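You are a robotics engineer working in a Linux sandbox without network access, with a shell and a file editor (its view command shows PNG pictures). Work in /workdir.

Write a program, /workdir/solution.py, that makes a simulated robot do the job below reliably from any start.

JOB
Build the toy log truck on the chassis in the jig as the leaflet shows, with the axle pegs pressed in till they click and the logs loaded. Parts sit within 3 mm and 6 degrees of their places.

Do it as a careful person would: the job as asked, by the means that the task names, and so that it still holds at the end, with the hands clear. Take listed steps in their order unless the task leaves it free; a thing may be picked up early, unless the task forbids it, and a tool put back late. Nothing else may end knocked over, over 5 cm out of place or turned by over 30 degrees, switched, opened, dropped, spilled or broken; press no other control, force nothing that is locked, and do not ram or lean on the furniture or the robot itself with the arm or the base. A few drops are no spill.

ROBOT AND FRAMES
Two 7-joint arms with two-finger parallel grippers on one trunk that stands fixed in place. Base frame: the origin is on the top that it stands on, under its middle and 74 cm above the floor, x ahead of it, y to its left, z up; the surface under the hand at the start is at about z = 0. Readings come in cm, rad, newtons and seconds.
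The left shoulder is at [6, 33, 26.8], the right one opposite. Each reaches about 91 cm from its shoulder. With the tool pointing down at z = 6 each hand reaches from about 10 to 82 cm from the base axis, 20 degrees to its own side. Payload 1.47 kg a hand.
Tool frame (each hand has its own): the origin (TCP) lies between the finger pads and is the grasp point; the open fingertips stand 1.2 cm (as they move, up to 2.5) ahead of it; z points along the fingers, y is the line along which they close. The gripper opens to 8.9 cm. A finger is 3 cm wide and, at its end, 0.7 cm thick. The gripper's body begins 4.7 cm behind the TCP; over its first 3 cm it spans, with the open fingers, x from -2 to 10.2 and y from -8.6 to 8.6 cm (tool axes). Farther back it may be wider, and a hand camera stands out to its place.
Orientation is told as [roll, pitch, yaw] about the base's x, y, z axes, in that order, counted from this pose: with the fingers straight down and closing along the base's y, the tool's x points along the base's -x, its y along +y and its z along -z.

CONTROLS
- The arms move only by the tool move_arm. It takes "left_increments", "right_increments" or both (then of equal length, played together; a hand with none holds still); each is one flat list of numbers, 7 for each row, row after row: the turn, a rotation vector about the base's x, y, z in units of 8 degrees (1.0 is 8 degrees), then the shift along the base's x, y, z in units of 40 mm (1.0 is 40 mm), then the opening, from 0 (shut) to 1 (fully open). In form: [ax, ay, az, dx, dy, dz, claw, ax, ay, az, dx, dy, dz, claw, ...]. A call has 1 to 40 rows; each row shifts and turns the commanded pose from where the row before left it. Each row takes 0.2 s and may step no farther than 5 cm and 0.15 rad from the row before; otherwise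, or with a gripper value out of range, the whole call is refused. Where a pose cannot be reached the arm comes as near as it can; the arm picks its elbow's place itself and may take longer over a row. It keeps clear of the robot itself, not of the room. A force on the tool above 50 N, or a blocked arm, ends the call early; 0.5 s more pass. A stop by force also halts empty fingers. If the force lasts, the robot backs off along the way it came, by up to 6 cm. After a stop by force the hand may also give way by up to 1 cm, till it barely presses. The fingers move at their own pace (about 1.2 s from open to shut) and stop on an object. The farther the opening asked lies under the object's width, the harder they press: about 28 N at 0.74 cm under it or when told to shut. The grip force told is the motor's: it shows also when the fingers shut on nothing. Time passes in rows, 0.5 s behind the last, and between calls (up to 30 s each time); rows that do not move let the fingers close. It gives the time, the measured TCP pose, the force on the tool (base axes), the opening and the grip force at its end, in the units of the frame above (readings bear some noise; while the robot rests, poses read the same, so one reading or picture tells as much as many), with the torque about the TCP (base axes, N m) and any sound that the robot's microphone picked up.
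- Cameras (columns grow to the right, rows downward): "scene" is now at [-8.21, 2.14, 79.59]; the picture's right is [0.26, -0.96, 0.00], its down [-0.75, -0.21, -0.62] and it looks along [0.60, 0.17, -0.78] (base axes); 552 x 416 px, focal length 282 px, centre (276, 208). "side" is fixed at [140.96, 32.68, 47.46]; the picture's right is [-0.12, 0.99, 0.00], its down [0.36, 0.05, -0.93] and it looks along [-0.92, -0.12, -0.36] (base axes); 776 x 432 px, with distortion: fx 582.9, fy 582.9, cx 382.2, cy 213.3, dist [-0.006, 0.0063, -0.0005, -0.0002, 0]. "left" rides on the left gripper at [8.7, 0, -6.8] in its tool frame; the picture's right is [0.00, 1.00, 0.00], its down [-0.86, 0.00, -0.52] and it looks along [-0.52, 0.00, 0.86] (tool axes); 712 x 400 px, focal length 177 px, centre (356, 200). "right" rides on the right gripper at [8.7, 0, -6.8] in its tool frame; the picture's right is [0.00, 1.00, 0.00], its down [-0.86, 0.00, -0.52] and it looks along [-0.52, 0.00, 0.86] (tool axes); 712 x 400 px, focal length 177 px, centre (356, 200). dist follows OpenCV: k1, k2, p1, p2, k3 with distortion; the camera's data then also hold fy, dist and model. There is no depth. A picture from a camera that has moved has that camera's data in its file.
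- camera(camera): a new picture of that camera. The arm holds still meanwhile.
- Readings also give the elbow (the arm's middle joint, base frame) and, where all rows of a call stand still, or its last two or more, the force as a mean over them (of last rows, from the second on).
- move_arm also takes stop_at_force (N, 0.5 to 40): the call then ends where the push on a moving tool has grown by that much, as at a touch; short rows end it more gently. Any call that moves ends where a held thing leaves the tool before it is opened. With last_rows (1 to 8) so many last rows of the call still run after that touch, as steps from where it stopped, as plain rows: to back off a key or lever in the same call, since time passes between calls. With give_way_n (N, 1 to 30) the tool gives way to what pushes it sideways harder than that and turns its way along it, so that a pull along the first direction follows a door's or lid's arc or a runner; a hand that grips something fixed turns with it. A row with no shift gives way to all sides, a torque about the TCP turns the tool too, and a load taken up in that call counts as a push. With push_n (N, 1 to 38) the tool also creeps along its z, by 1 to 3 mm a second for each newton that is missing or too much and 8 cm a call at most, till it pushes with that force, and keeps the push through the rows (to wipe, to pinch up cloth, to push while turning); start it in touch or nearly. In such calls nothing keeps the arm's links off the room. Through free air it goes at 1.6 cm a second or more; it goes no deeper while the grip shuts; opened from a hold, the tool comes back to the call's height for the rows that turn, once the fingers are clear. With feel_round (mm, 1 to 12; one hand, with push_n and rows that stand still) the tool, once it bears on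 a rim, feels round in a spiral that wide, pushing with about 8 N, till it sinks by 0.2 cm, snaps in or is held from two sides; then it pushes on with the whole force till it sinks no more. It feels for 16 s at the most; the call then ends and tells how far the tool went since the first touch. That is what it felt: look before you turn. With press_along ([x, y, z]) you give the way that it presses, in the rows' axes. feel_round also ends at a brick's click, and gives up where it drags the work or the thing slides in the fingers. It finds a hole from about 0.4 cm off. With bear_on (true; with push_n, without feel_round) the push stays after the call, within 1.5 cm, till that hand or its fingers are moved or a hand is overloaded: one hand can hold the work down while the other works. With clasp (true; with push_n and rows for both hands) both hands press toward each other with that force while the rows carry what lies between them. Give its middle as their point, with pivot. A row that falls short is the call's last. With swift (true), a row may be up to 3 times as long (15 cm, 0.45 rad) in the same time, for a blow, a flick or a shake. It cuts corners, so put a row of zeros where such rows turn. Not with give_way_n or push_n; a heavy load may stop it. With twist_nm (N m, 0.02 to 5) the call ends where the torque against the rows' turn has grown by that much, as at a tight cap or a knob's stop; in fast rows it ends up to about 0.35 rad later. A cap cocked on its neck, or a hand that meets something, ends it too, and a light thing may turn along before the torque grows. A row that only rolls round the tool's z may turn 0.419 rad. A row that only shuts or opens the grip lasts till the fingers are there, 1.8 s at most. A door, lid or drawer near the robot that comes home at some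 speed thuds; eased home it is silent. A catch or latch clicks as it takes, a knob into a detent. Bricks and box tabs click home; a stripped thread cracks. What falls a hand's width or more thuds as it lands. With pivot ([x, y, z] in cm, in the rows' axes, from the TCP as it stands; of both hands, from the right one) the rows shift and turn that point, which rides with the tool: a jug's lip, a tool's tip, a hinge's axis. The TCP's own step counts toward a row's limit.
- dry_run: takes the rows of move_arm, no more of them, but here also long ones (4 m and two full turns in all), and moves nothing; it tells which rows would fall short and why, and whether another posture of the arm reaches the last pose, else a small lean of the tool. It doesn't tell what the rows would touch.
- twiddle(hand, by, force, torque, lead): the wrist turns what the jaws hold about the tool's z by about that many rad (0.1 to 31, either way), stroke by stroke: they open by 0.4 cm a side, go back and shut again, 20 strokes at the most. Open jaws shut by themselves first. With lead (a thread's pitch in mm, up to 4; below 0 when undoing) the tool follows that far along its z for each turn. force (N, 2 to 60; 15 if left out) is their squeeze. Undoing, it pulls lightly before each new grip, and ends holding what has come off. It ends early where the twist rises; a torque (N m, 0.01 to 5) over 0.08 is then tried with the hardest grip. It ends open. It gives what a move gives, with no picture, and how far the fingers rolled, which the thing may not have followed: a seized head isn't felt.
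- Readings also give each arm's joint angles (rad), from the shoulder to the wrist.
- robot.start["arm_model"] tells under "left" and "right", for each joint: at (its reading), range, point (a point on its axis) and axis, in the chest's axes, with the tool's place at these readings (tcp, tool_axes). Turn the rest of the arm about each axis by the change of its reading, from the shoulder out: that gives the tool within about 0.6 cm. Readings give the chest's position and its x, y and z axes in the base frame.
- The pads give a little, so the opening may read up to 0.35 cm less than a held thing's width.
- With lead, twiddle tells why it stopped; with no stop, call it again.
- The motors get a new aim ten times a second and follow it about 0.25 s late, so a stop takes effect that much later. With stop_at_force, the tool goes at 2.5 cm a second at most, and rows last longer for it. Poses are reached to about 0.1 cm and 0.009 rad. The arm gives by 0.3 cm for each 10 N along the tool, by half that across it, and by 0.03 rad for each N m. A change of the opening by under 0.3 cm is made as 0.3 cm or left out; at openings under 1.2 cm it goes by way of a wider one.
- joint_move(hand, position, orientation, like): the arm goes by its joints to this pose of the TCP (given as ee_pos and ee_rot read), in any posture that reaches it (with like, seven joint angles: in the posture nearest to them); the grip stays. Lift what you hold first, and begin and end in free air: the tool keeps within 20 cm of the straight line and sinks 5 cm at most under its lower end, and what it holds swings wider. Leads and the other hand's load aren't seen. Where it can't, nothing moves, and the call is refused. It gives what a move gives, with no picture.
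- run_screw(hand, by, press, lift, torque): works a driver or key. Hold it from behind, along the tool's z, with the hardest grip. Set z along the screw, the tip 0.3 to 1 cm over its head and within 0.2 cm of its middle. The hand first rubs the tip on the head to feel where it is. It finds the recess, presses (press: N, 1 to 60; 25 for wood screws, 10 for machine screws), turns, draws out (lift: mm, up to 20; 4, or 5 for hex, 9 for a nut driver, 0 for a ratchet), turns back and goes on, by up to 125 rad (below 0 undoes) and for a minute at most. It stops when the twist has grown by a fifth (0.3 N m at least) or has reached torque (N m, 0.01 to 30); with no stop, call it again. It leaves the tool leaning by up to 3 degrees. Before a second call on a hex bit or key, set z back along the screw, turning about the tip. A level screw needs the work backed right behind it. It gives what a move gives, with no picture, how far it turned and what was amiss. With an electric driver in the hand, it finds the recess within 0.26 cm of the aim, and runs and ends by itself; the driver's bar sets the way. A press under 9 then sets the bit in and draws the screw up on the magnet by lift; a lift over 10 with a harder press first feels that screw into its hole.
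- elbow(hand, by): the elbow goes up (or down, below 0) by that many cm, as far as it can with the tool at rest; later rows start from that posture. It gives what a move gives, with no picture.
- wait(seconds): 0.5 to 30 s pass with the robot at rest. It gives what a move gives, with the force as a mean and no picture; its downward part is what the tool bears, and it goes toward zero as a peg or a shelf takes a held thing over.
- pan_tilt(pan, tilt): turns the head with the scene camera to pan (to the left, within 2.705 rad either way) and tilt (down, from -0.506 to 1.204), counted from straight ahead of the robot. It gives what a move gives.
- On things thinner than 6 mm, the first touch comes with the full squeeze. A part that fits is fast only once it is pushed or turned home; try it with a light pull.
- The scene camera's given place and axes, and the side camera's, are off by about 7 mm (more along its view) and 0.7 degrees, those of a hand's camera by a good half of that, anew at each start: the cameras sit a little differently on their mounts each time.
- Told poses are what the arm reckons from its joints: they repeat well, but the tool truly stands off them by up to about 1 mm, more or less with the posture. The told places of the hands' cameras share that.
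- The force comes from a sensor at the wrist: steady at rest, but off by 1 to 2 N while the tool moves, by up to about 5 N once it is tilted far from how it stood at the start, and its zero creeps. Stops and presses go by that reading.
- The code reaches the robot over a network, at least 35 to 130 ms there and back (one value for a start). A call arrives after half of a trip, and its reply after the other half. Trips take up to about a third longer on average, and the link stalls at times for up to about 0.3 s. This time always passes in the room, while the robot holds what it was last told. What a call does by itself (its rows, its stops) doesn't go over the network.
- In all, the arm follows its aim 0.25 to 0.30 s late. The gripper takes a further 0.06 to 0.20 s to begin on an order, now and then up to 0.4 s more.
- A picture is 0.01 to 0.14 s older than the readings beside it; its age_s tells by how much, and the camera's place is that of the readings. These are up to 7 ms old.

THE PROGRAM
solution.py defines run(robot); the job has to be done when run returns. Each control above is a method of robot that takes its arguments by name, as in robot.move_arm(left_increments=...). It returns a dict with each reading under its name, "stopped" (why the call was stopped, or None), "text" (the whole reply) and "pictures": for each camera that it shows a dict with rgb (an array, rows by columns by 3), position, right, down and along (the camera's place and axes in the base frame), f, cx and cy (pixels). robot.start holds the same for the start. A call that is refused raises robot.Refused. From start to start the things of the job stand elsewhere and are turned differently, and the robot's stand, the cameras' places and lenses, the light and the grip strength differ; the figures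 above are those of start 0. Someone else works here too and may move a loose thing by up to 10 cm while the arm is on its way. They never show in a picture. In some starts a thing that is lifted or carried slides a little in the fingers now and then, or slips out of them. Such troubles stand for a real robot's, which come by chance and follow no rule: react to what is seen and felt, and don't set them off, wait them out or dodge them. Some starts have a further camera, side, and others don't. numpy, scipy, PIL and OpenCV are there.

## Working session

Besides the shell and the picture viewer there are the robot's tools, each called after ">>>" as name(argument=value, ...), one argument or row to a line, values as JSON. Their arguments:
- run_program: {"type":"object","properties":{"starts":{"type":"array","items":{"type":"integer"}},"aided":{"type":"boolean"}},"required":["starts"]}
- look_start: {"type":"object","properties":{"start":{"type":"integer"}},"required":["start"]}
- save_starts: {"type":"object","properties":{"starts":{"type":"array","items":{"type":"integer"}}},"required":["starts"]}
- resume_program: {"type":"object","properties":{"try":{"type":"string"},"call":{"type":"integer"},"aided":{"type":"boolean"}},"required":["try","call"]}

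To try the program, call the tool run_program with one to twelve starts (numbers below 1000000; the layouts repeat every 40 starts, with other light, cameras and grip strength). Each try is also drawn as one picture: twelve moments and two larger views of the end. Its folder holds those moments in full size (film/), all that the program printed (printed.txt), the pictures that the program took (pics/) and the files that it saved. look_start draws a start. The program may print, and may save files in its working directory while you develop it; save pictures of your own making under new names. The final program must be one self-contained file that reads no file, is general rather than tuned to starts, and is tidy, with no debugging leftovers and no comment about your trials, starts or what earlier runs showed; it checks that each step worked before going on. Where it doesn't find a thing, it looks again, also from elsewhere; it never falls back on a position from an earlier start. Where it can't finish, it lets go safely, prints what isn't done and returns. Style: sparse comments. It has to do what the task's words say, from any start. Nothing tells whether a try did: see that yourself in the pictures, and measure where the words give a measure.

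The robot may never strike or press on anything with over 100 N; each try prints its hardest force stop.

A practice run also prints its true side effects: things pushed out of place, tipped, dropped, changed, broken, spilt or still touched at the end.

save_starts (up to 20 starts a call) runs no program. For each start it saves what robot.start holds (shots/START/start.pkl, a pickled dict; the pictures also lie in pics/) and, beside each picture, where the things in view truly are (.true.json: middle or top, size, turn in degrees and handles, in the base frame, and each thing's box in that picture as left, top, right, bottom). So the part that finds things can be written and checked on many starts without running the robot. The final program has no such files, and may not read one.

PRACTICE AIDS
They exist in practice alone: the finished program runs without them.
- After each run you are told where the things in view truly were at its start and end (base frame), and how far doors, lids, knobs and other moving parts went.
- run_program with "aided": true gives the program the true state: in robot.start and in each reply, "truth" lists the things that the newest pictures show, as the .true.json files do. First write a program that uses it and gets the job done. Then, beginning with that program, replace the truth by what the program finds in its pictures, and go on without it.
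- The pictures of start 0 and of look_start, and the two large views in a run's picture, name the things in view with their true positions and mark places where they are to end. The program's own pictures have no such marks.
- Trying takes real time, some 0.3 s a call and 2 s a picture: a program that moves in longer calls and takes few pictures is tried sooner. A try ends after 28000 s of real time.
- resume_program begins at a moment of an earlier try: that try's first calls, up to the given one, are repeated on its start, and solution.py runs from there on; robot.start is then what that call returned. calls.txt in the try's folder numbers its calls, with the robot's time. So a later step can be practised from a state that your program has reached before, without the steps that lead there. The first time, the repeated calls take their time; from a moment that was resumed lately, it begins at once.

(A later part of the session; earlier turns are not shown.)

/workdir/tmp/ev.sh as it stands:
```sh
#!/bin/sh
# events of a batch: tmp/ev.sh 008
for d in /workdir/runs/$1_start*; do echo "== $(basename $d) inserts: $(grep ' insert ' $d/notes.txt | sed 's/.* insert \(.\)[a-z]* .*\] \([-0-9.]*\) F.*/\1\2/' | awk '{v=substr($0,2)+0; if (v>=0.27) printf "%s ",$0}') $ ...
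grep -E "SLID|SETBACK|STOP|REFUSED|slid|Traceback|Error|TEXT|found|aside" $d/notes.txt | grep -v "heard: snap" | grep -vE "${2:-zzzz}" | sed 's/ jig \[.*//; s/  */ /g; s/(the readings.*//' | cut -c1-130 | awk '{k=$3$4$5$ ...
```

View /workdir/tmp/f.png

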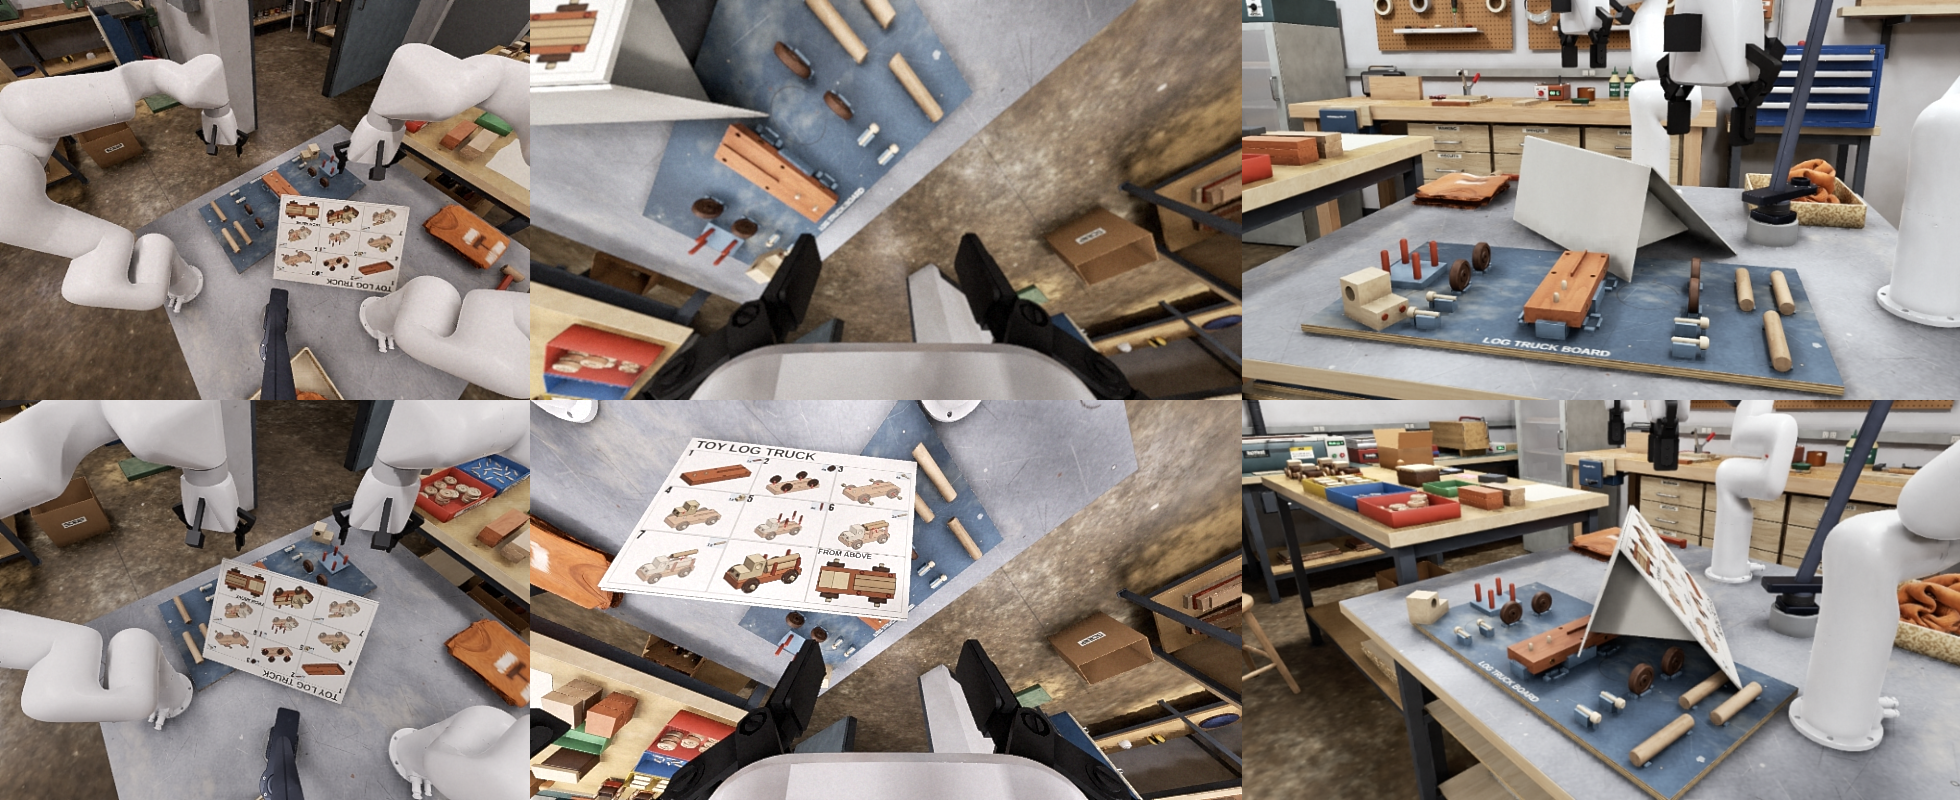

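```bash
cd /workdir; for i in $(seq 56); do pgrep -f tmp/blind.py >/dev/null || break; sleep 10; done; cat tmp/bl_a.txt tmp/bl_b.txt | cut -c1-170
```

```text
0 [] 512s cab@5(c5 l16 s0.96) cab@8(c3 l15 s0.91) log10
1 [] 477s cab@8(c4 l15 s0.96) log10
2 [] 481s cab@8(c12 l33 s0.98) log10
3 [] 479s cab@8(c9 l30 s0.97)
4 [] 507s cab@3(c3 l0 s0.92) cab@8(c1 l0 s0.41) log10
5 [] 479s cab@8(c6 l32 s0.94)
6 [] 529s cab@7(c3 l15 s0.93) cab@8(c2 l15 s0.89) log10
7 [] 472s cab@8(c0 l0 s0.80)
8 [] 480s cab@8(c2 l15 s0.91) log10
9 [] 480s cab@8(c6 l30 s0.96) log10
10 [] 495s cab@4(c8 l45 s0.95) cab@8(c1 l15 s0.86) log11
11 [] 509s cab@3(c2 l15 s0.75) cab@8(c1 l15 s0.41) log10
12 [] 471s cab@8(c2 l15 s0.90)
13 [] 502s cab@3(c1 l0 s0.67) cab@8(c2 l15 s0.71)
14 [] 517s cab@3(c1 l0 s0.80) cab@8(c2 l15 s0.79) log11
15 [] 479s cab@8(c1 l0 s0.94) log10
16 [] 480s cab@8(c7 l30 s0.96) log10
17 [] 510s cab@4(c3 l15 s0.95) cab@8(c3 l15 s0.91) log10 hit4:[-12.7 -28.6   6.4],5.0
18 [] 511s cab@0(c1 l0 s0.91) cab@8(c2 l15 s0.43) log10
19 [] 509s cab@3(c2 l0 s0.91) cab@8(c2 l15 s0.76) log10
20 [] 488s cab@8(c11 l29 s0.96) log11
21 [] 508s cab@8(c18A l41 s0.96) cab@8(c0 l0 s0.59) hit8:[5.5 8.  9.2],5.0
22 [] 512s cab@8(c16A l45 s0.96) cab@8(c0 l0 s0.49) log10
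23 [] 503s cab@8(c21A l36 s0.98) cab@8(c0 l0 s0.59)
24 [] 488s cab@8(c6 l30 s0.93) log11
25 [] 466s cab@8(c3 l15 s0.93) log11
26 [] 481s cab@8(c8 l45 s0.94) log10
27 [] 495s cab@8(c18A l46 s0.95) cab@8(c0 l0 s0.78) log11
28 [] 508s cab@8(c15A l45 s0.97) cab@8(c0 l0 s0.49) log10
29 [] 477s cab@8(c1 l15 s0.84)
30 [] 501s cab@8(c16A l33 s0.96) cab@8(c0 l0 s0.59)
31 [] 516s cab@5(c1 l0 s0.88) cab@8(c2 l15 s0.43) log10
32 [] 513s cab@0(c2 l0 s0.87) cab@8(c2 l15 s0.76) log10
33 [] 475s cab@8(c2 l15 s0.80)
34 [] 508s cab@8(c14A l35 s0.97) cab@8(c1 l0 s0.72)
35 [] 474s cab@8(c3 l30 s0.93)
36 [] 512s cab@0(c2 l0 s0.86) cab@8(c2 l0 s0.87) log12
37 [] 477s cab@8(c2 l20 s0.91) log10
38 [] 508s cab@3(c1 l0 s0.75) cab@8(c2 l15 s0.76) log10
39 [] 503s cab@0(c1 l0 s0.74) cab@8(c2 l0 s0.35)
```

```bash
cd /workdir && export OMP_NUM_THREADS=1 OPENBLAS_NUM_THREADS=1; sed -e 's/hits.setdefault(f.hit{(job.missing()+\[16\])\[0\]}.,\(.*\))$/print("HIT",T[:3,3].round(1),T[:3,2].round(2),f.w["left"],f.held and f.held[0][0],[(k,(inv(f.J)@P)[:3,3].round(1),round(Room(placed(SHAPES[k],inv(f.J)@P)).spare([(p,0) for p,_ in hand_points(round(f.w["left"],1))],[T],1),2)) for k,P in others if Room(placed(SHAPES[k],inv(f.J)@P)).spare([(p,0) for p,_ in hand_points(round(f.w["left"],1))],[T],1)<0],file=sys.stderr)/' tmp/blind.py > tmp/q2.py; timeout 500 python3 tmp/q2.py 21 17 2>&1 | cut -c1-200 | head -20
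```

```text
HIT [5.5 8.  9.2] [ 0.    0.78 -0.63] 5.0 None [('cab', array([ 8. , 11.2,  1.4]), np.float64(-0.27))]
21 [] 508s cab@8(c18A l41 s0.96) cab@8(c0 l0 s0.59)
HIT [-12.7 -28.6   6.4] [-0.   -0.26 -0.97] 5.0 None [('cab', array([-14.5, -29.5,   1.4]), np.float64(-0.15))]
17 [] 510s cab@4(c3 l15 s0.95) cab@8(c3 l15 s0.91) log10
```

>>> run_program(
  starts=[177,185,187,189,190,191,192,194,195,198,199],
)

```text
start 177: the program ran to its end; ended at 576 s after 411 calls; force stops 0; side effects: none; picture: runs/016_start177/film.png
truly, at the start (base frame, cm): log truck cab middle [76.4, 8.9, 4.3], turned -44.0 degrees; walnut truck wheel middle [66.8, 8.8, 3.9], turned 45.0 degrees; walnut truck wheel middle [41.3, 34.2, 3.9], turned 45.0 degrees; walnut truck wheel middle [61.1, 3.1, 3.9], turned 45.0 degrees; walnut truck wheel middle [35.7, 28.6, 3.9], turned 45.0 degrees; red stake middle [72.1, 3.5, 4.3], turned 135.0 degrees; red stake middle [68.2, -0.4, 4.3], turned 135.0 degrees; red stake middle [76.0, -0.4, 4.3], turned 135.0 degrees; red stake middle [72.1, -4.3, 4.3], turned 135.0 degrees; oak toy log middle [31.2, 34.6, 2.5], turned 135.0 degrees; oak toy log middle [27.3, 38.5, 2.5], turned 135.0 degrees; oak toy log middle [39.3, 47.0, 2.5], turned 135.0 degrees; headed axle peg middle [74.9, 17.0, 3.2], turned -136.0 degrees; headed axle peg middle [49.6, 42.3, 3.2], turned -135.0 degrees; headed axle peg middle [71.3, 13.5, 3.2], turned -136.0 degrees; headed axle peg middle [46.1, 38.8, 3.2], turned -135.0 degrees
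truly, at the end (base frame, cm): log truck cab middle [58.4, 25.9, 8.1], turned 135.0 degrees; walnut truck wheel middle [62.0, 23.0, 3.9], turned -135.0 degrees; walnut truck wheel middle [55.5, 29.4, 3.9], turned -135.0 degrees; walnut truck wheel middle [52.9, 14.0, 3.9], turned 45.0 degrees; walnut truck wheel middle [46.5, 20.4, 3.9], turned 45.0 degrees; red stake middle [51.1, 23.0, 6.8], turned 165.0 degrees; red stake middle [45.5, 17.4, 6.8], turned 165.0 degrees; red stake middle [55.5, 18.7, 6.8], turned -165.0 degrees; red stake middle [49.9, 13.0, 6.8], turned 150.0 degrees; oak toy log middle [51.4, 17.2, 6.3], turned 135.0 degrees; oak toy log middle [49.7, 19.1, 6.3], turned 135.0 degrees; oak toy log middle [50.4, 18.0, 8.1], turned 135.0 degrees; headed axle peg middle [61.7, 23.3, 3.9], turned -135.0 degrees; headed axle peg middle [55.7, 29.2, 3.9], turned -135.0 degrees; headed axle peg middle [52.6, 14.2, 3.9], turned -135.0 degrees; headed axle peg middle [46.7, 20.1, 3.9], turned -135.0 degrees
The truck is built.

start 185: the program ran to its end; ended at 549 s after 400 calls; force stops 0; side effects: none; picture: runs/016_start185/film.png
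truly, at the start (base frame, cm): log truck cab middle [50.3, -20.4, 4.3], turned -112.0 degrees; walnut truck wheel middle [59.7, -5.4, 3.9], turned 45.0 degrees; walnut truck wheel middle [34.3, 20.1, 3.9], turned 45.0 degrees; walnut truck wheel middle [54.0, -11.0, 3.9], turned 45.0 degrees; walnut truck wheel middle [28.6, 14.4, 3.9], turned 45.0 degrees; red stake middle [65.1, -10.6, 4.3], turned 135.0 degrees; red stake middle [61.2, -14.5, 4.3], turned 135.0 degrees; red stake middle [68.9, -14.5, 4.3], turned 135.0 degrees; red stake middle [65.0, -18.4, 4.3], turned 135.0 degrees; oak toy log middle [24.1, 20.5, 2.5], turned 135.0 degrees; oak toy log middle [20.2, 24.3, 2.5], turned 135.0 degrees; oak toy log middle [32.2, 32.8, 2.5], turned 135.0 degrees; headed axle peg middle [67.8, 2.9, 3.2], turned -136.0 degrees; headed axle peg middle [42.5, 28.2, 3.2], turned -135.0 degrees; headed axle peg middle [64.2, -0.6, 3.2], turned -136.0 degrees; headed axle peg middle [39.0, 24.6, 3.2], turned -135.0 degrees
truly, at the end (base frame, cm): log truck cab middle [51.3, 11.8, 8.1], turned 135.0 degrees; walnut truck wheel middle [54.9, 8.9, 3.9], turned -133.0 degrees; walnut truck wheel middle [48.5, 15.3, 3.9], turned -135.0 degrees; walnut truck wheel middle [45.9, -0.2, 3.9], turned 45.0 degrees; walnut truck wheel middle [39.4, 6.3, 3.9], turned 45.0 degrees; red stake middle [44.1, 8.9, 6.8], turned 150.0 degrees; red stake middle [38.5, 3.3, 6.8], turned 120.0 degrees; red stake middle [48.5, 4.6, 6.8], turned 179.0 degrees; red stake middle [42.8, -1.1, 6.8], turned 90.0 degrees; oak toy log middle [42.5, 4.9, 6.3], turned 135.0 degrees; oak toy log middle [43.5, 4.1, 8.0], turned -45.0 degrees; oak toy log middle [44.4, 3.1, 6.3], turned 135.0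 degrees; headed axle peg middle [54.6, 9.2, 3.9], turned -135.0 degrees; headed axle peg middle [48.8, 15.0, 3.9], turned -134.0 degrees; headed axle peg middle [45.6, 0.1, 3.9], turned -135.0 degrees; headed axle peg middle [39.7, 6.0, 3.9], turned -135.0 degrees
The truck is built.

start 187: the program ran to its end; ended at 660 s after 465 calls; force stops 0; side effects: none; picture: runs/016_start187/film.png
truly, at the start (base frame, cm): log truck cab middle [64.2, -27.0, 4.0], turned 102.0 degrees; walnut truck wheel middle [59.7, -5.4, 3.9], turned 45.0 degrees; walnut truck wheel middle [34.3, 20.1, 3.9], turned 45.0 degrees; walnut truck wheel middle [54.0, -11.0, 3.9], turned 45.0 degrees; walnut truck wheel middle [28.6, 14.4, 3.9], turned 45.0 degrees; red stake middle [65.1, -10.6, 4.3], turned 135.0 degrees; red stake middle [61.2, -14.5, 4.3], turned 135.0 degrees; red stake middle [68.9, -14.5, 4.3], turned 135.0 degrees; red stake middle [65.0, -18.4, 4.3], turned 135.0 degrees; oak toy log middle [24.1, 20.5, 2.5], turned 135.0 degrees; oak toy log middle [20.2, 24.3, 2.5], turned 135.0 degrees; oak toy log middle [32.2, 32.8, 2.5], turned 135.0 degrees; headed axle peg middle [67.8, 2.9, 3.2], turned -136.0 degrees; headed axle peg middle [42.5, 28.2, 3.2], turned -135.0 degrees; headed axle peg middle [64.2, -0.6, 3.2], turned -136.0 degrees; headed axle peg middle [39.0, 24.6, 3.2], turned -135.0 degrees
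truly, at the end (base frame, cm): log truck cab middle [51.3, 11.7, 8.1], turned 136.0 degrees; walnut truck wheel middle [54.9, 8.9, 3.9], turned -135.0 degrees; walnut truck wheel middle [48.5, 15.3, 3.9], turned -135.0 degrees; walnut truck wheel middle [45.9, -0.2, 3.9], turned 45.0 degrees; walnut truck wheel middle [39.4, 6.3, 3.9], turned 45.0 degrees; red stake middle [44.1, 8.8, 6.8], turned 150.0 degrees; red stake middle [38.5, 3.2, 6.8], turned 120.0 degrees; red stake middle [48.4, 4.6, 6.8], turned 180.0 degrees; red stake middle [42.9, -1.1, 6.8], turned 90.0 degrees; oak toy log middle [42.4, 4.8, 6.3], turned 135.0 degrees; oak toy log middle [43.4, 3.9, 8.0], turned -45.0 degrees; oak toy log middle [44.3, 2.9, 6.3], turned 135.0 degrees; headed axle peg middle [54.6, 9.2, 3.9], turned -135.0 degrees; headed axle peg middle [48.7, 15.0, 3.9], turned -135.0 degrees; headed axle peg middle [45.6, 0.1, 3.9], turned -135.0 degrees; headed axle peg middle [39.7, 5.9, 3.9], turned -135.0 degrees
The truck is built.

start 189: the program ran to its end; ended at 565 s after 405 calls; force stops 0; side effects: none; picture: runs/016_start189/film.png
truly, at the start (base frame, cm): log truck cab middle [62.6, -2.4, 4.3], turned 8.0 degrees; walnut truck wheel middle [66.8, 15.9, 3.9], turned 45.0 degrees; walnut truck wheel middle [41.3, 41.3, 3.9], turned 45.0 degrees; walnut truck wheel middle [61.1, 10.2, 3.9], turned 45.0 degrees; walnut truck wheel middle [35.7, 35.7, 3.9], turned 45.0 degrees; red stake middle [72.1, 10.6, 4.3], turned 135.0 degrees; red stake middle [68.2, 6.7, 4.3], turned 135.0 degrees; red stake middle [76.0, 6.7, 4.3], turned 135.0 degrees; red stake middle [72.1, 2.8, 4.3], turned 135.0 degrees; oak toy log middle [31.2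, 41.7, 2.5], turned 135.0 degrees; oak toy log middle [27.3, 45.6, 2.5], turned 135.0 degrees; oak toy log middle [39.3, 54.0, 2.5], turned 135.0 degrees; headed axle peg middle [74.9, 24.1, 3.2], turned -136.0 degrees; headed axle peg middle [49.6, 49.4, 3.2], turned -135.0 degrees; headed axle peg middle [71.3, 20.6, 3.2], turned -136.0 degrees; headed axle peg middle [46.1, 45.9, 3.2], turned -135.0 degrees
truly, at the end (base frame, cm): log truck cab middle [58.4, 32.9, 8.1], turned 136.0 degrees; walnut truck wheel middle [62.0, 30.1, 3.9], turned -134.0 degrees; walnut truck wheel middle [55.5, 36.5, 3.9], turned -135.0 degrees; walnut truck wheel middle [52.9, 21.0, 3.9], turned 45.0 degrees; walnut truck wheel middle [46.5, 27.4, 3.9], turned 45.0 degrees; red stake middle [51.1, 30.1, 6.8], turned 165.0 degrees; red stake middle [45.5, 24.4, 6.8], turned 150.0 degrees; red stake middle [55.5, 25.8, 6.8], turned 151.0 degrees; red stake middle [49.8, 20.1, 6.8], turned 165.0 degrees; oak toy log middle [51.4, 24.2, 6.3], turned 135.0 degrees; oak toy log middle [49.6, 26.1, 6.3], turned 135.0 degrees; oak toy log middle [50.4, 25.1, 8.0], turned 135.0 degrees; headed axle peg middle [61.6, 30.4, 3.9], turned -135.0 degrees; headed axle peg middle [55.8, 36.2, 3.9], turned -135.0 degrees; headed axle peg middle [52.6, 21.3, 3.9], turned -135.0 degrees; headed axle peg middle [46.8, 27.1, 3.9], turned -135.0 degrees
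The truck is built.

start 190: the program ran to its end; ended at 791 s after 488 calls; force stops 0; side effects: none; picture: runs/016_start190/film.png
truly, at the start (base frame, cm): log truck cab middle [89.0, 19.1, 3.7], turned 127.0 degrees; walnut truck wheel middle [66.8, 15.9, 3.9], turned 45.0 degrees; walnut truck wheel middle [41.3, 41.3, 3.9], turned 45.0 degrees; walnut truck wheel middle [61.1, 10.2, 3.9], turned 45.0 degrees; walnut truck wheel middle [35.7, 35.7, 3.9], turned 45.0 degrees; red stake middle [72.1, 10.6, 4.3], turned 135.0 degrees; red stake middle [68.2, 6.7, 4.3], turned 135.0 degrees; red stake middle [76.0, 6.7, 4.3], turned 135.0 degrees; red stake middle [72.1, 2.8, 4.3], turned 135.0 degrees; oak toy log middle [31.2, 41.7, 2.5], turned 135.0 degrees; oak toy log middle [27.3, 45.6, 2.5], turned 135.0 degrees; oak toy log middle [39.3, 54.0, 2.5], turned 135.0 degrees; headed axle peg middle [74.9, 24.1, 3.2], turned -136.0 degrees; headed axle peg middle [49.6, 49.4, 3.2], turned -135.0 degrees; headed axle peg middle [71.3, 20.6, 3.2], turned -136.0 degrees; headed axle peg middle [46.1, 45.9, 3.2], turned -135.0 degrees
truly, at the end (base frame, cm): log truck cab middle [58.4, 32.9, 8.1], turned 135.0 degrees; walnut truck wheel middle [62.0, 30.0, 3.9], turned -135.0 degrees; walnut truck wheel middle [52.9, 21.0, 3.9], turned 45.0 degrees; walnut truck wheel middle [46.5, 27.4, 3.9], turned 45.0 degrees; walnut truck wheel middle [55.5, 36.5, 3.9], turned -135.0 degrees; red stake middle [51.2, 30.0, 6.8], turned 148.0 degrees; red stake middle [45.6, 24.4, 6.8], turned 150.0 degrees; red stake middle [55.5, 25.8, 6.8], turned 150.0 degrees; red stake middle [49.9, 20.1, 6.8], turned 165.0 degrees; oak toy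 log middle [51.5, 24.2, 6.3], turned 135.0 degrees; oak toy log middle [49.8, 26.1, 6.3], turned 135.0 degrees; oak toy log middle [50.6, 25.2, 8.1], turned 135.0 degrees; headed axle peg middle [61.7, 30.3, 3.9], turned -135.0 degrees; headed axle peg middle [55.8, 36.2, 3.9], turned -135.0 degrees; headed axle peg middle [52.6, 21.3, 3.9], turned -135.0 degrees; headed axle peg middle [46.8, 27.1, 3.9], turned -135.0 degrees
Setback: the wheel slipped out of the fingers
Setback: the stake slipped out of the fingers
The truck is built.

start 191: the program ran to its end; ended at 591 s after 452 calls; force stops 0; side effects: none; picture: runs/016_start191/film.png
truly, at the start (base frame, cm): log truck cab middle [70.4, 24.6, 4.3], turned 170.0 degrees; walnut truck wheel middle [66.8, 8.8, 3.9], turned 45.0 degrees; walnut truck wheel middle [41.3, 34.2, 3.9], turned 45.0 degrees; walnut truck wheel middle [61.1, 3.1, 3.9], turned 45.0 degrees; walnut truck wheel middle [35.7, 28.6, 3.9], turned 45.0 degrees; red stake middle [72.1, 3.5, 4.3], turned 135.0 degrees; red stake middle [68.2, -0.4, 4.3], turned 135.0 degrees; red stake middle [76.0, -0.4, 4.3], turned 135.0 degrees; red stake middle [72.1, -4.3, 4.3], turned 135.0 degrees; oak toy log middle [31.2, 34.6, 2.5], turned 135.0 degrees; oak toy log middle [27.3, 38.5, 2.5], turned 135.0 degrees; oak toy log middle [39.3, 47.0, 2.5], turned 135.0 degrees; headed axle peg middle [74.9, 17.0, 3.2], turned -136.0 degrees; headed axle peg middle [49.6, 42.3, 3.2], turned -135.0 degrees; headed axle peg middle [71.3, 13.5, 3.2], turned -136.0 degrees; headed axle peg middle [46.1, 38.8, 3.2], turned -135.0 degrees
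truly, at the end (base frame, cm): log truck cab middle [58.4, 25.8, 8.1], turned 135.0 degrees; walnut truck wheel middle [62.0, 23.0, 3.9], turned 45.0 degrees; walnut truck wheel middle [55.5, 29.4, 3.9], turned -135.0 degrees; walnut truck wheel middle [52.9, 13.9, 3.9], turned 45.0 degrees; walnut truck wheel middle [46.5, 20.3, 3.9], turned 47.0 degrees; red stake middle [51.2, 23.0, 6.8], turned 165.0 degrees; red stake middle [45.5, 17.3, 6.8], turned 165.0 degrees; red stake middle [55.6, 18.7, 6.8], turned -165.0 degrees; red stake middle [49.9, 13.0, 6.8], turned 150.0 degrees; oak toy log middle [51.5, 17.0, 6.3], turned 135.0 degrees; oak toy log middle [49.5, 18.9, 6.3], turned 135.0 degrees; oak toy log middle [50.5, 17.9, 8.0], turned 135.0 degrees; headed axle peg middle [61.7, 23.3, 3.9], turned -135.0 degrees; headed axle peg middle [55.8, 29.1, 3.9], turned -134.0 degrees; headed axle peg middle [52.6, 14.2, 3.9], turned -134.0 degrees; headed axle peg middle [46.8, 20.0, 3.9], turned -135.0 degrees
The truck is built.

start 192: the program ran to its end; ended at 700 s after 543 calls; force stops 0; side effects: none; picture: runs/016_start192/film.png
truly, at the start (base frame, cm): log truck cab middle [71.0, 24.8, 4.3], turned 88.0 degrees; walnut truck wheel middle [66.8, 8.8, 3.9], turned 45.0 degrees; walnut truck wheel middle [41.3, 34.2, 3.9], turned 45.0 degrees; walnut truck wheel middle [61.1, 3.1, 3.9], turned 45.0 degrees; walnut truck wheel middle [35.7, 28.6, 3.9], turned 45.0 degrees; red stake middle [72.1, 3.5, 4.3], turned 135.0 degrees; red stake middle [68.2, -0.4, 4.3], turned 135.0 degrees; red stake middle [76.0, -0.4, 4.3], turned 135.0 degrees; red stake middle [72.1, -4.3, 4.3], turned 135.0 degrees; oak toy log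 middle [31.2, 34.6, 2.5], turned 135.0 degrees; oak toy log middle [27.3, 38.5, 2.5], turned 135.0 degrees; oak toy log middle [39.3, 47.0, 2.5], turned 135.0 degrees; headed axle peg middle [74.9, 17.0, 3.2], turned -136.0 degrees; headed axle peg middle [49.6, 42.3, 3.2], turned -135.0 degrees; headed axle peg middle [71.3, 13.5, 3.2], turned -136.0 degrees; headed axle peg middle [46.1, 38.8, 3.2], turned -135.0 degrees
truly, at the end (base frame, cm): log truck cab middle [58.4, 25.8, 8.1], turned 135.0 degrees; walnut truck wheel middle [62.0, 23.0, 3.9], turned -135.0 degrees; walnut truck wheel middle [55.6, 29.4, 3.9], turned -135.0 degrees; walnut truck wheel middle [52.9, 13.9, 3.9], turned 45.0 degrees; walnut truck wheel middle [46.5, 20.4, 3.9], turned 47.0 degrees; red stake middle [51.2, 23.0, 6.8], turned 166.0 degrees; red stake middle [45.5, 17.3, 6.8], turned 165.0 degrees; red stake middle [55.6, 18.6, 6.8], turned -165.0 degrees; red stake middle [49.9, 13.0, 6.8], turned 120.0 degrees; oak toy log middle [51.5, 17.0, 6.3], turned 135.0 degrees; oak toy log middle [49.6, 18.9, 6.3], turned 135.0 degrees; oak toy log middle [50.5, 17.9, 8.0], turned 135.0 degrees; headed axle peg middle [61.7, 23.3, 3.9], turned -135.0 degrees; headed axle peg middle [55.8, 29.1, 3.9], turned -135.0 degrees; headed axle peg middle [52.6, 14.2, 3.9], turned -134.0 degrees; headed axle peg middle [46.8, 20.0, 3.9], turned -135.0 degrees
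The truck is built.

start 194: the program ran to its end; ended at 647 s after 457 calls; force stops 0; side effects: none; picture: runs/016_start194/film.png
truly, at the start (base frame, cm): log truck cab middle [87.7, 19.1, 3.6], turned 48.0 degrees; walnut truck wheel middle [66.8, 15.9, 3.9], turned 45.0 degrees; walnut truck wheel middle [41.3, 41.3, 3.9], turned 45.0 degrees; walnut truck wheel middle [61.1, 10.2, 3.9], turned 45.0 degrees; walnut truck wheel middle [35.7, 35.7, 3.9], turned 45.0 degrees; red stake middle [72.1, 10.6, 4.3], turned 135.0 degrees; red stake middle [68.2, 6.7, 4.3], turned 135.0 degrees; red stake middle [76.0, 6.7, 4.3], turned 135.0 degrees; red stake middle [72.1, 2.8, 4.3], turned 135.0 degrees; oak toy log middle [31.2, 41.7, 2.5], turned 135.0 degrees; oak toy log middle [27.3, 45.6, 2.5], turned 135.0 degrees; oak toy log middle [39.3, 54.0, 2.5], turned 135.0 degrees; headed axle peg middle [74.9, 24.1, 3.2], turned -136.0 degrees; headed axle peg middle [49.6, 49.4, 3.2], turned -135.0 degrees; headed axle peg middle [71.3, 20.6, 3.2], turned -136.0 degrees; headed axle peg middle [46.1, 45.9, 3.2], turned -135.0 degrees
truly, at the end (base frame, cm): log truck cab middle [58.4, 32.9, 8.1], turned 136.0 degrees; walnut truck wheel middle [62.0, 30.1, 3.9], turned -135.0 degrees; walnut truck wheel middle [55.5, 36.5, 3.9], turned -135.0 degrees; walnut truck wheel middle [52.9, 21.0, 3.9], turned 45.0 degrees; walnut truck wheel middle [46.5, 27.5, 3.9], turned 45.0 degrees; red stake middle [51.2, 30.0, 6.8], turned 166.0 degrees; red stake middle [45.6, 24.3, 6.8], turned 150.0 degrees; red stake middle [55.5, 25.7, 6.8], turned 150.0 degrees; red stake middle [49.9, 20.1, 6.8], turned 165.0 degrees; oak toy log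 middle [51.5, 24.2, 6.3], turned 135.0 degrees; oak toy log middle [49.7, 25.9, 6.3], turned 136.0 degrees; oak toy log middle [50.5, 25.0, 8.1], turned 135.0 degrees; headed axle peg middle [61.7, 30.3, 3.9], turned -135.0 degrees; headed axle peg middle [55.8, 36.2, 3.9], turned -134.0 degrees; headed axle peg middle [52.6, 21.3, 3.9], turned -134.0 degrees; headed axle peg middle [46.8, 27.1, 3.9], turned -135.0 degrees
Setback: the cab is not where it was
The truck is built.

start 195: the program ran to its end; ended at 556 s after 411 calls; force stops 0; side effects: none; picture: runs/016_start195/film.png
truly, at the start (base frame, cm): log truck cab middle [82.6, 10.2, 4.3], turned 52.0 degrees; walnut truck wheel middle [66.8, 15.9, 3.9], turned 45.0 degrees; walnut truck wheel middle [41.3, 41.3, 3.9], turned 45.0 degrees; walnut truck wheel middle [61.1, 10.2, 3.9], turned 45.0 degrees; walnut truck wheel middle [35.7, 35.7, 3.9], turned 45.0 degrees; red stake middle [72.1, 10.6, 4.3], turned 135.0 degrees; red stake middle [68.2, 6.7, 4.3], turned 135.0 degrees; red stake middle [76.0, 6.7, 4.3], turned 135.0 degrees; red stake middle [72.1, 2.8, 4.3], turned 135.0 degrees; oak toy log middle [31.2, 41.7, 2.5], turned 135.0 degrees; oak toy log middle [27.3, 45.6, 2.5], turned 135.0 degrees; oak toy log middle [39.3, 54.0, 2.5], turned 135.0 degrees; headed axle peg middle [74.9, 24.1, 3.2], turned -136.0 degrees; headed axle peg middle [49.6, 49.4, 3.2], turned -135.0 degrees; headed axle peg middle [71.3, 20.6, 3.2], turned -136.0 degrees; headed axle peg middle [46.1, 45.9, 3.2], turned -135.0 degrees
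truly, at the end (base frame, cm): log truck cab middle [58.4, 32.9, 8.1], turned 135.0 degrees; walnut truck wheel middle [62.0, 30.1, 3.9], turned -135.0 degrees; walnut truck wheel middle [55.5, 36.5, 3.9], turned -135.0 degrees; walnut truck wheel middle [52.9, 21.0, 3.9], turned 45.0 degrees; walnut truck wheel middle [46.5, 27.4, 3.9], turned 46.0 degrees; red stake middle [51.1, 30.1, 6.8], turned 165.0 degrees; red stake middle [45.4, 24.5, 6.8], turned 150.0 degrees; red stake middle [55.6, 25.7, 6.8], turned 151.0 degrees; red stake middle [49.9, 20.0, 6.8], turned 165.0 degrees; oak toy log middle [51.3, 24.0, 6.3], turned 135.0 degrees; oak toy log middle [49.4, 26.0, 6.3], turned 135.0 degrees; oak toy log middle [50.5, 25.1, 8.0], turned 135.0 degrees; headed axle peg middle [61.7, 30.3, 3.9], turned -135.0 degrees; headed axle peg middle [55.8, 36.2, 3.9], turned -135.0 degrees; headed axle peg middle [52.6, 21.3, 3.9], turned -135.0 degrees; headed axle peg middle [46.8, 27.1, 3.9], turned -135.0 degrees
The truck is built.

start 198: the program ran to its end; ended at 770 s after 533 calls; force stops 0; side effects: none; picture: runs/016_start198/film.png
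truly, at the start (base frame, cm): log truck cab middle [57.8, 11.0, 4.3], turned -23.0 degrees; walnut truck wheel middle [66.8, 8.8, 3.9], turned 45.0 degrees; walnut truck wheel middle [41.3, 34.2, 3.9], turned 45.0 degrees; walnut truck wheel middle [61.1, 3.1, 3.9], turned 45.0 degrees; walnut truck wheel middle [35.7, 28.6, 3.9], turned 45.0 degrees; red stake middle [72.1, 3.5, 4.3], turned 135.0 degrees; red stake middle [68.2, -0.4, 4.3], turned 135.0 degrees; red stake middle [76.0, -0.4, 4.3], turned 135.0 degrees; red stake middle [72.1, -4.3, 4.3], turned 135.0 degrees; oak toy log middle [31.2, 34.6, 2.5], turned 135.0 degrees; oak toy log middle [27.3, 38.5, 2.5], turned 135.0 degrees; oak toy log middle [39.3, 47.0, 2.5], turned 135.0 degrees; headed axle peg middle [74.9, 17.0, 3.2], turned -136.0 degrees; headed axle peg middle [49.6, 42.3, 3.2], turned -135.0 degrees; headed axle peg middle [71.3, 13.5, 3.2], turned -136.0 degrees; headed axle peg middle [46.1, 38.8, 3.2], turned -135.0 degrees
truly, at the end (base frame, cm): log truck cab middle [58.4, 25.8, 8.1], turned 135.0 degrees; walnut truck wheel middle [62.0, 23.0, 3.9], turned -135.0 degrees; walnut truck wheel middle [55.6, 29.4, 3.9], turned -135.0 degrees; walnut truck wheel middle [52.9, 14.0, 3.9], turned 45.0 degrees; walnut truck wheel middle [46.5, 20.4, 3.9], turned 45.0 degrees; red stake middle [51.2, 22.9, 6.8], turned 177.0 degrees; red stake middle [45.6, 17.3, 6.8], turned 165.0 degrees; red stake middle [55.5, 18.6, 6.8], turned -164.0 degrees; red stake middle [49.9, 12.9, 6.8], turned 150.0 degrees; oak toy log middle [51.5, 17.1, 6.3], turned 135.0 degrees; oak toy log middle [49.7, 19.0, 6.3], turned 135.0 degrees; oak toy log middle [50.6, 18.0, 8.1], turned 135.0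 degrees; headed axle peg middle [61.7, 23.3, 3.9], turned -135.0 degrees; headed axle peg middle [55.8, 29.1, 3.9], turned -135.0 degrees; headed axle peg middle [52.6, 14.2, 3.9], turned -135.0 degrees; headed axle peg middle [46.8, 20.0, 3.9], turned -135.0 degrees
Setback: the stake slipped out of the fingers
Setback: the stake slipped out of the fingers
Setback: the log slipped out of the fingers
The truck is built.

start 199: the program ran to its end; ended at 581 s after 421 calls; force stops 0; side effects: none; picture: runs/016_start199/film.png
truly, at the start (base frame, cm): log truck cab middle [58.0, 16.7, 4.3], turned -127.0 degrees; walnut truck wheel middle [66.8, 15.9, 3.9], turned 45.0 degrees; walnut truck wheel middle [41.3, 41.3, 3.9], turned 45.0 degrees; walnut truck wheel middle [61.1, 10.2, 3.9], turned 45.0 degrees; walnut truck wheel middle [35.7, 35.7, 3.9], turned 45.0 degrees; red stake middle [72.1, 10.6, 4.3], turned 135.0 degrees; red stake middle [68.2, 6.7, 4.3], turned 135.0 degrees; red stake middle [76.0, 6.7, 4.3], turned 135.0 degrees; red stake middle [72.1, 2.8, 4.3], turned 135.0 degrees; oak toy log middle [31.2, 41.7, 2.5], turned 135.0 degrees; oak toy log middle [27.3, 45.6, 2.5], turned 135.0 degrees; oak toy log middle [39.3, 54.0, 2.5], turned 135.0 degrees; headed axle peg middle [74.9, 24.1, 3.2], turned -136.0 degrees; headed axle peg middle [49.6, 49.4, 3.2], turned -135.0 degrees; headed axle peg middle [71.3, 20.6, 3.2], turned -136.0 degrees; headed axle peg middle [46.1, 45.9, 3.2], turned -135.0 degrees
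truly, at the end (base frame, cm): log truck cab middle [58.4, 33.0, 8.1], turned 135.0 degrees; walnut truck wheel middle [62.0, 30.1, 3.9], turned -134.0 degrees; walnut truck wheel middle [55.5, 36.5, 3.9], turned -135.0 degrees; walnut truck wheel middle [52.9, 21.0, 3.9], turned 45.0 degrees; walnut truck wheel middle [46.5, 27.4, 3.9], turned 46.0 degrees; red stake middle [51.2, 30.1, 6.8], turned 165.0 degrees; red stake middle [45.7, 24.4, 6.8], turned 150.0 degrees; red stake middle [55.6, 25.8, 6.8], turned 150.0 degrees; red stake middle [50.0, 20.1, 6.8], turned 165.0 degrees; oak toy log middle [51.6, 24.2, 6.3], turned 135.0 degrees; oak toy log middle [49.6, 26.0, 6.3], turned 135.0 degrees; oak toy log middle [50.5, 25.0, 8.1], turned 135.0 degrees; headed axle peg middle [61.7, 30.4, 3.9], turned -135.0 degrees; headed axle peg middle [55.8, 36.2, 3.9], turned -135.0 degrees; headed axle peg middle [52.7, 21.3, 3.9], turned -135.0 degrees; headed axle peg middle [46.8, 27.1, 3.9], turned -135.0 degrees
The truck is built.
```

```bash
cd /workdir; cp -r dev tmp/dev016; tmp/ev.sh 016; for d in runs/016*; do echo -n "$(grep -c 'pressed.* 1.00 F' $d/notes.txt) "; done
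```

```text
== 016_start177 inserts:  [411 576s] real 1114 M
[27 59s] found cab [ 6.79 -24.69 1.44] [ -0.1 -0.3 -179.2] 0.86
[112 176s] aside cab [0.03 0.12 0.09] [-0.1 0.1 -0.3] 0.89 F [ 0.5 0.2 -0.3] w 8.88
== 016_start185 inserts: w0.40  [400 548s] real 1056 M
[27 63s] found cab [-17.35 -21.99 1.43] [ 0.1 0.1 112.9] 0.82
== 016_start187 inserts: p1.83 p1.80 p1.86 p1.85  [465 660s] real 1216 M
[26 61s] found cab [-12.18 -35.62 1.31] [ 16.3 4.6 -31.9] 0.84
[288 399s] aside cab [-0.05 0.24 0.1 ] [0.1 0.4 0.7] 0.85 F [-0. 0.1 -0.5] w 8.83
== 016_start189 inserts:  [405 565s] real 1092 M
[29 71s] found cab [-15.95 -27.92 1.42] [ -0.2 -0.1 -127.1] 0.85
== 016_start190 inserts:  [488 791s] real 1313 M
[29 65s] found cab [ 17.38 -31.38 0.83] [-0.8 11.2 -7.8] 0.74
[51 107s] STOP stopped in row 12 (left hand): the held thing left the tool; the commanded pose is now the measured one
[51 107s] SETBACK the wheel slipped out of the fingers 0.00
[83 164s] found wheel [ 4.97 11.34 2.13] [-178.3 23.8 -0.2] 0.98
[310 495s] aside cab [0.16 0.25 0.03] [-0.1 -0.1 0.8] 0.85 F [-0.1 -0.1 0. ] w 8.89
[333 531s] STOP stopped in row 6 (left hand): the held thing left the tool; the commanded pose is now the measured one
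[333 531s] SETBACK the stake slipped out of the fingers 0.00
[362 586s] found stake [ -0.04 -25.44 2.73] [ 0.2 0.1 -13. ] 0.82
== 016_start191 inserts: w0.40 w0.45 w0.45  [452 591s] real 1101 M
[28 56s] found cab [13.7 -9.34 1.4 ] [ 0. 0.2 34.8] 0.86
[173 235s] aside cab [ 0.16 -0.03 0.02] [-0. 0.2 -0.1] 0.92 F [0.6 0.5 0.1] w 8.88
[298 379s] SLID cab [ 0.28 0. -0.54] [ 0. -3.2 -0. ] 0.74
== 016_start192 inserts: w0.41 w0.46 p1.86 p1.81 p1.84 p1.86 c1.25 c1.31 c1.34 c1.29 c1.29 c1.34 s1.01 s1.03  [543 700s] real 1329 M
[28 58s] found cab [14.22 -9.62 1.48] [ 0.1 -0.1 -47.3] 0.79
[47 99s] aside cab [0.38 0.15 0.14] [0.1 0.2 0.2] 0.89 F [-0. -0.4 0.3] w 8.89
== 016_start194 inserts: w0.42  [457 646s] real 1168 M
[28 59s] found cab [ 16. -30.55 0.94] [-16.8 15.9 -86.1] 0.80
[265 369s] aside cab [-0.01 0.28 0.05] [0.1 0.1 0.3] 0.85 F [-0.4 0.4 -0.1] w 8.88
[268 373s] SETBACK the cab is not where it was 0.00
[298 427s] found cab [ 4.68 12.96 1.43] [-0.1 -0.1 1.5] 0.87
== 016_start195 inserts:  [411 556s] real 1068 M
[26 66s] found cab [ 7.08 -33.18 1.43] [ 0.1 -0. -82.6] 0.62
== 016_start198 inserts: w0.44  [533 770s] real 1296 M
[28 55s] found cab [ -4.8 -10.07 1.43] [ -0.3 -0.1 -157.8] 0.94
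[106 155s] aside cab [ 0.05 -0.01 0.03] [0. 0.1 0.3] 0.85 F [ 0.1 -0.1 0.2] w 8.88
[301 393s] STOP stopped in row 5 (left hand): the held thing left the tool; the commanded pose is now the measured one
[301 393s] SETBACK the stake slipped out of the fingers 0.00
[334 447s] found stake [ -0.03 -25.46 2.72] [-0. 0.2 7.7] 0.81
[358 482s] STOP stopped in row 5 (left hand): the held thing left the tool; the commanded pose is now the measured one
[358 482s] SETBACK the stake slipped out of the fingers 0.00
[389 532s] found stake [ -5.45 -25.49 2.71] [ 0.1 0.1 -31.1] 0.80
[445 613s] STOP stopped in row 5 (left hand): the held thing left the tool; the commanded pose is now the measured one
[445 613s] SETBACK the log slipped out of the fingers 0.00
[474 666s] found log [-7.1 25.42 2.6 ] [ 2.6 90.1 2.8] 0.96
[482 683s] REFUSED joint_move it found no way there; nothing moved
== 016_start199 inserts: w0.41  [421 581s] real 1120 M
[27 57s] found cab [ -5.71 -11.2 1.43] [ 0.4 0.2 97.6] 0.95
[46 90s] aside cab [-0.14 -0.02 0.04] [-0.1 0.1 -0.2] 0.89 F [ 0.2 -0.4 0.4] w 8.89
4 4 4 4 4 4 4 4 4 4 4 
```

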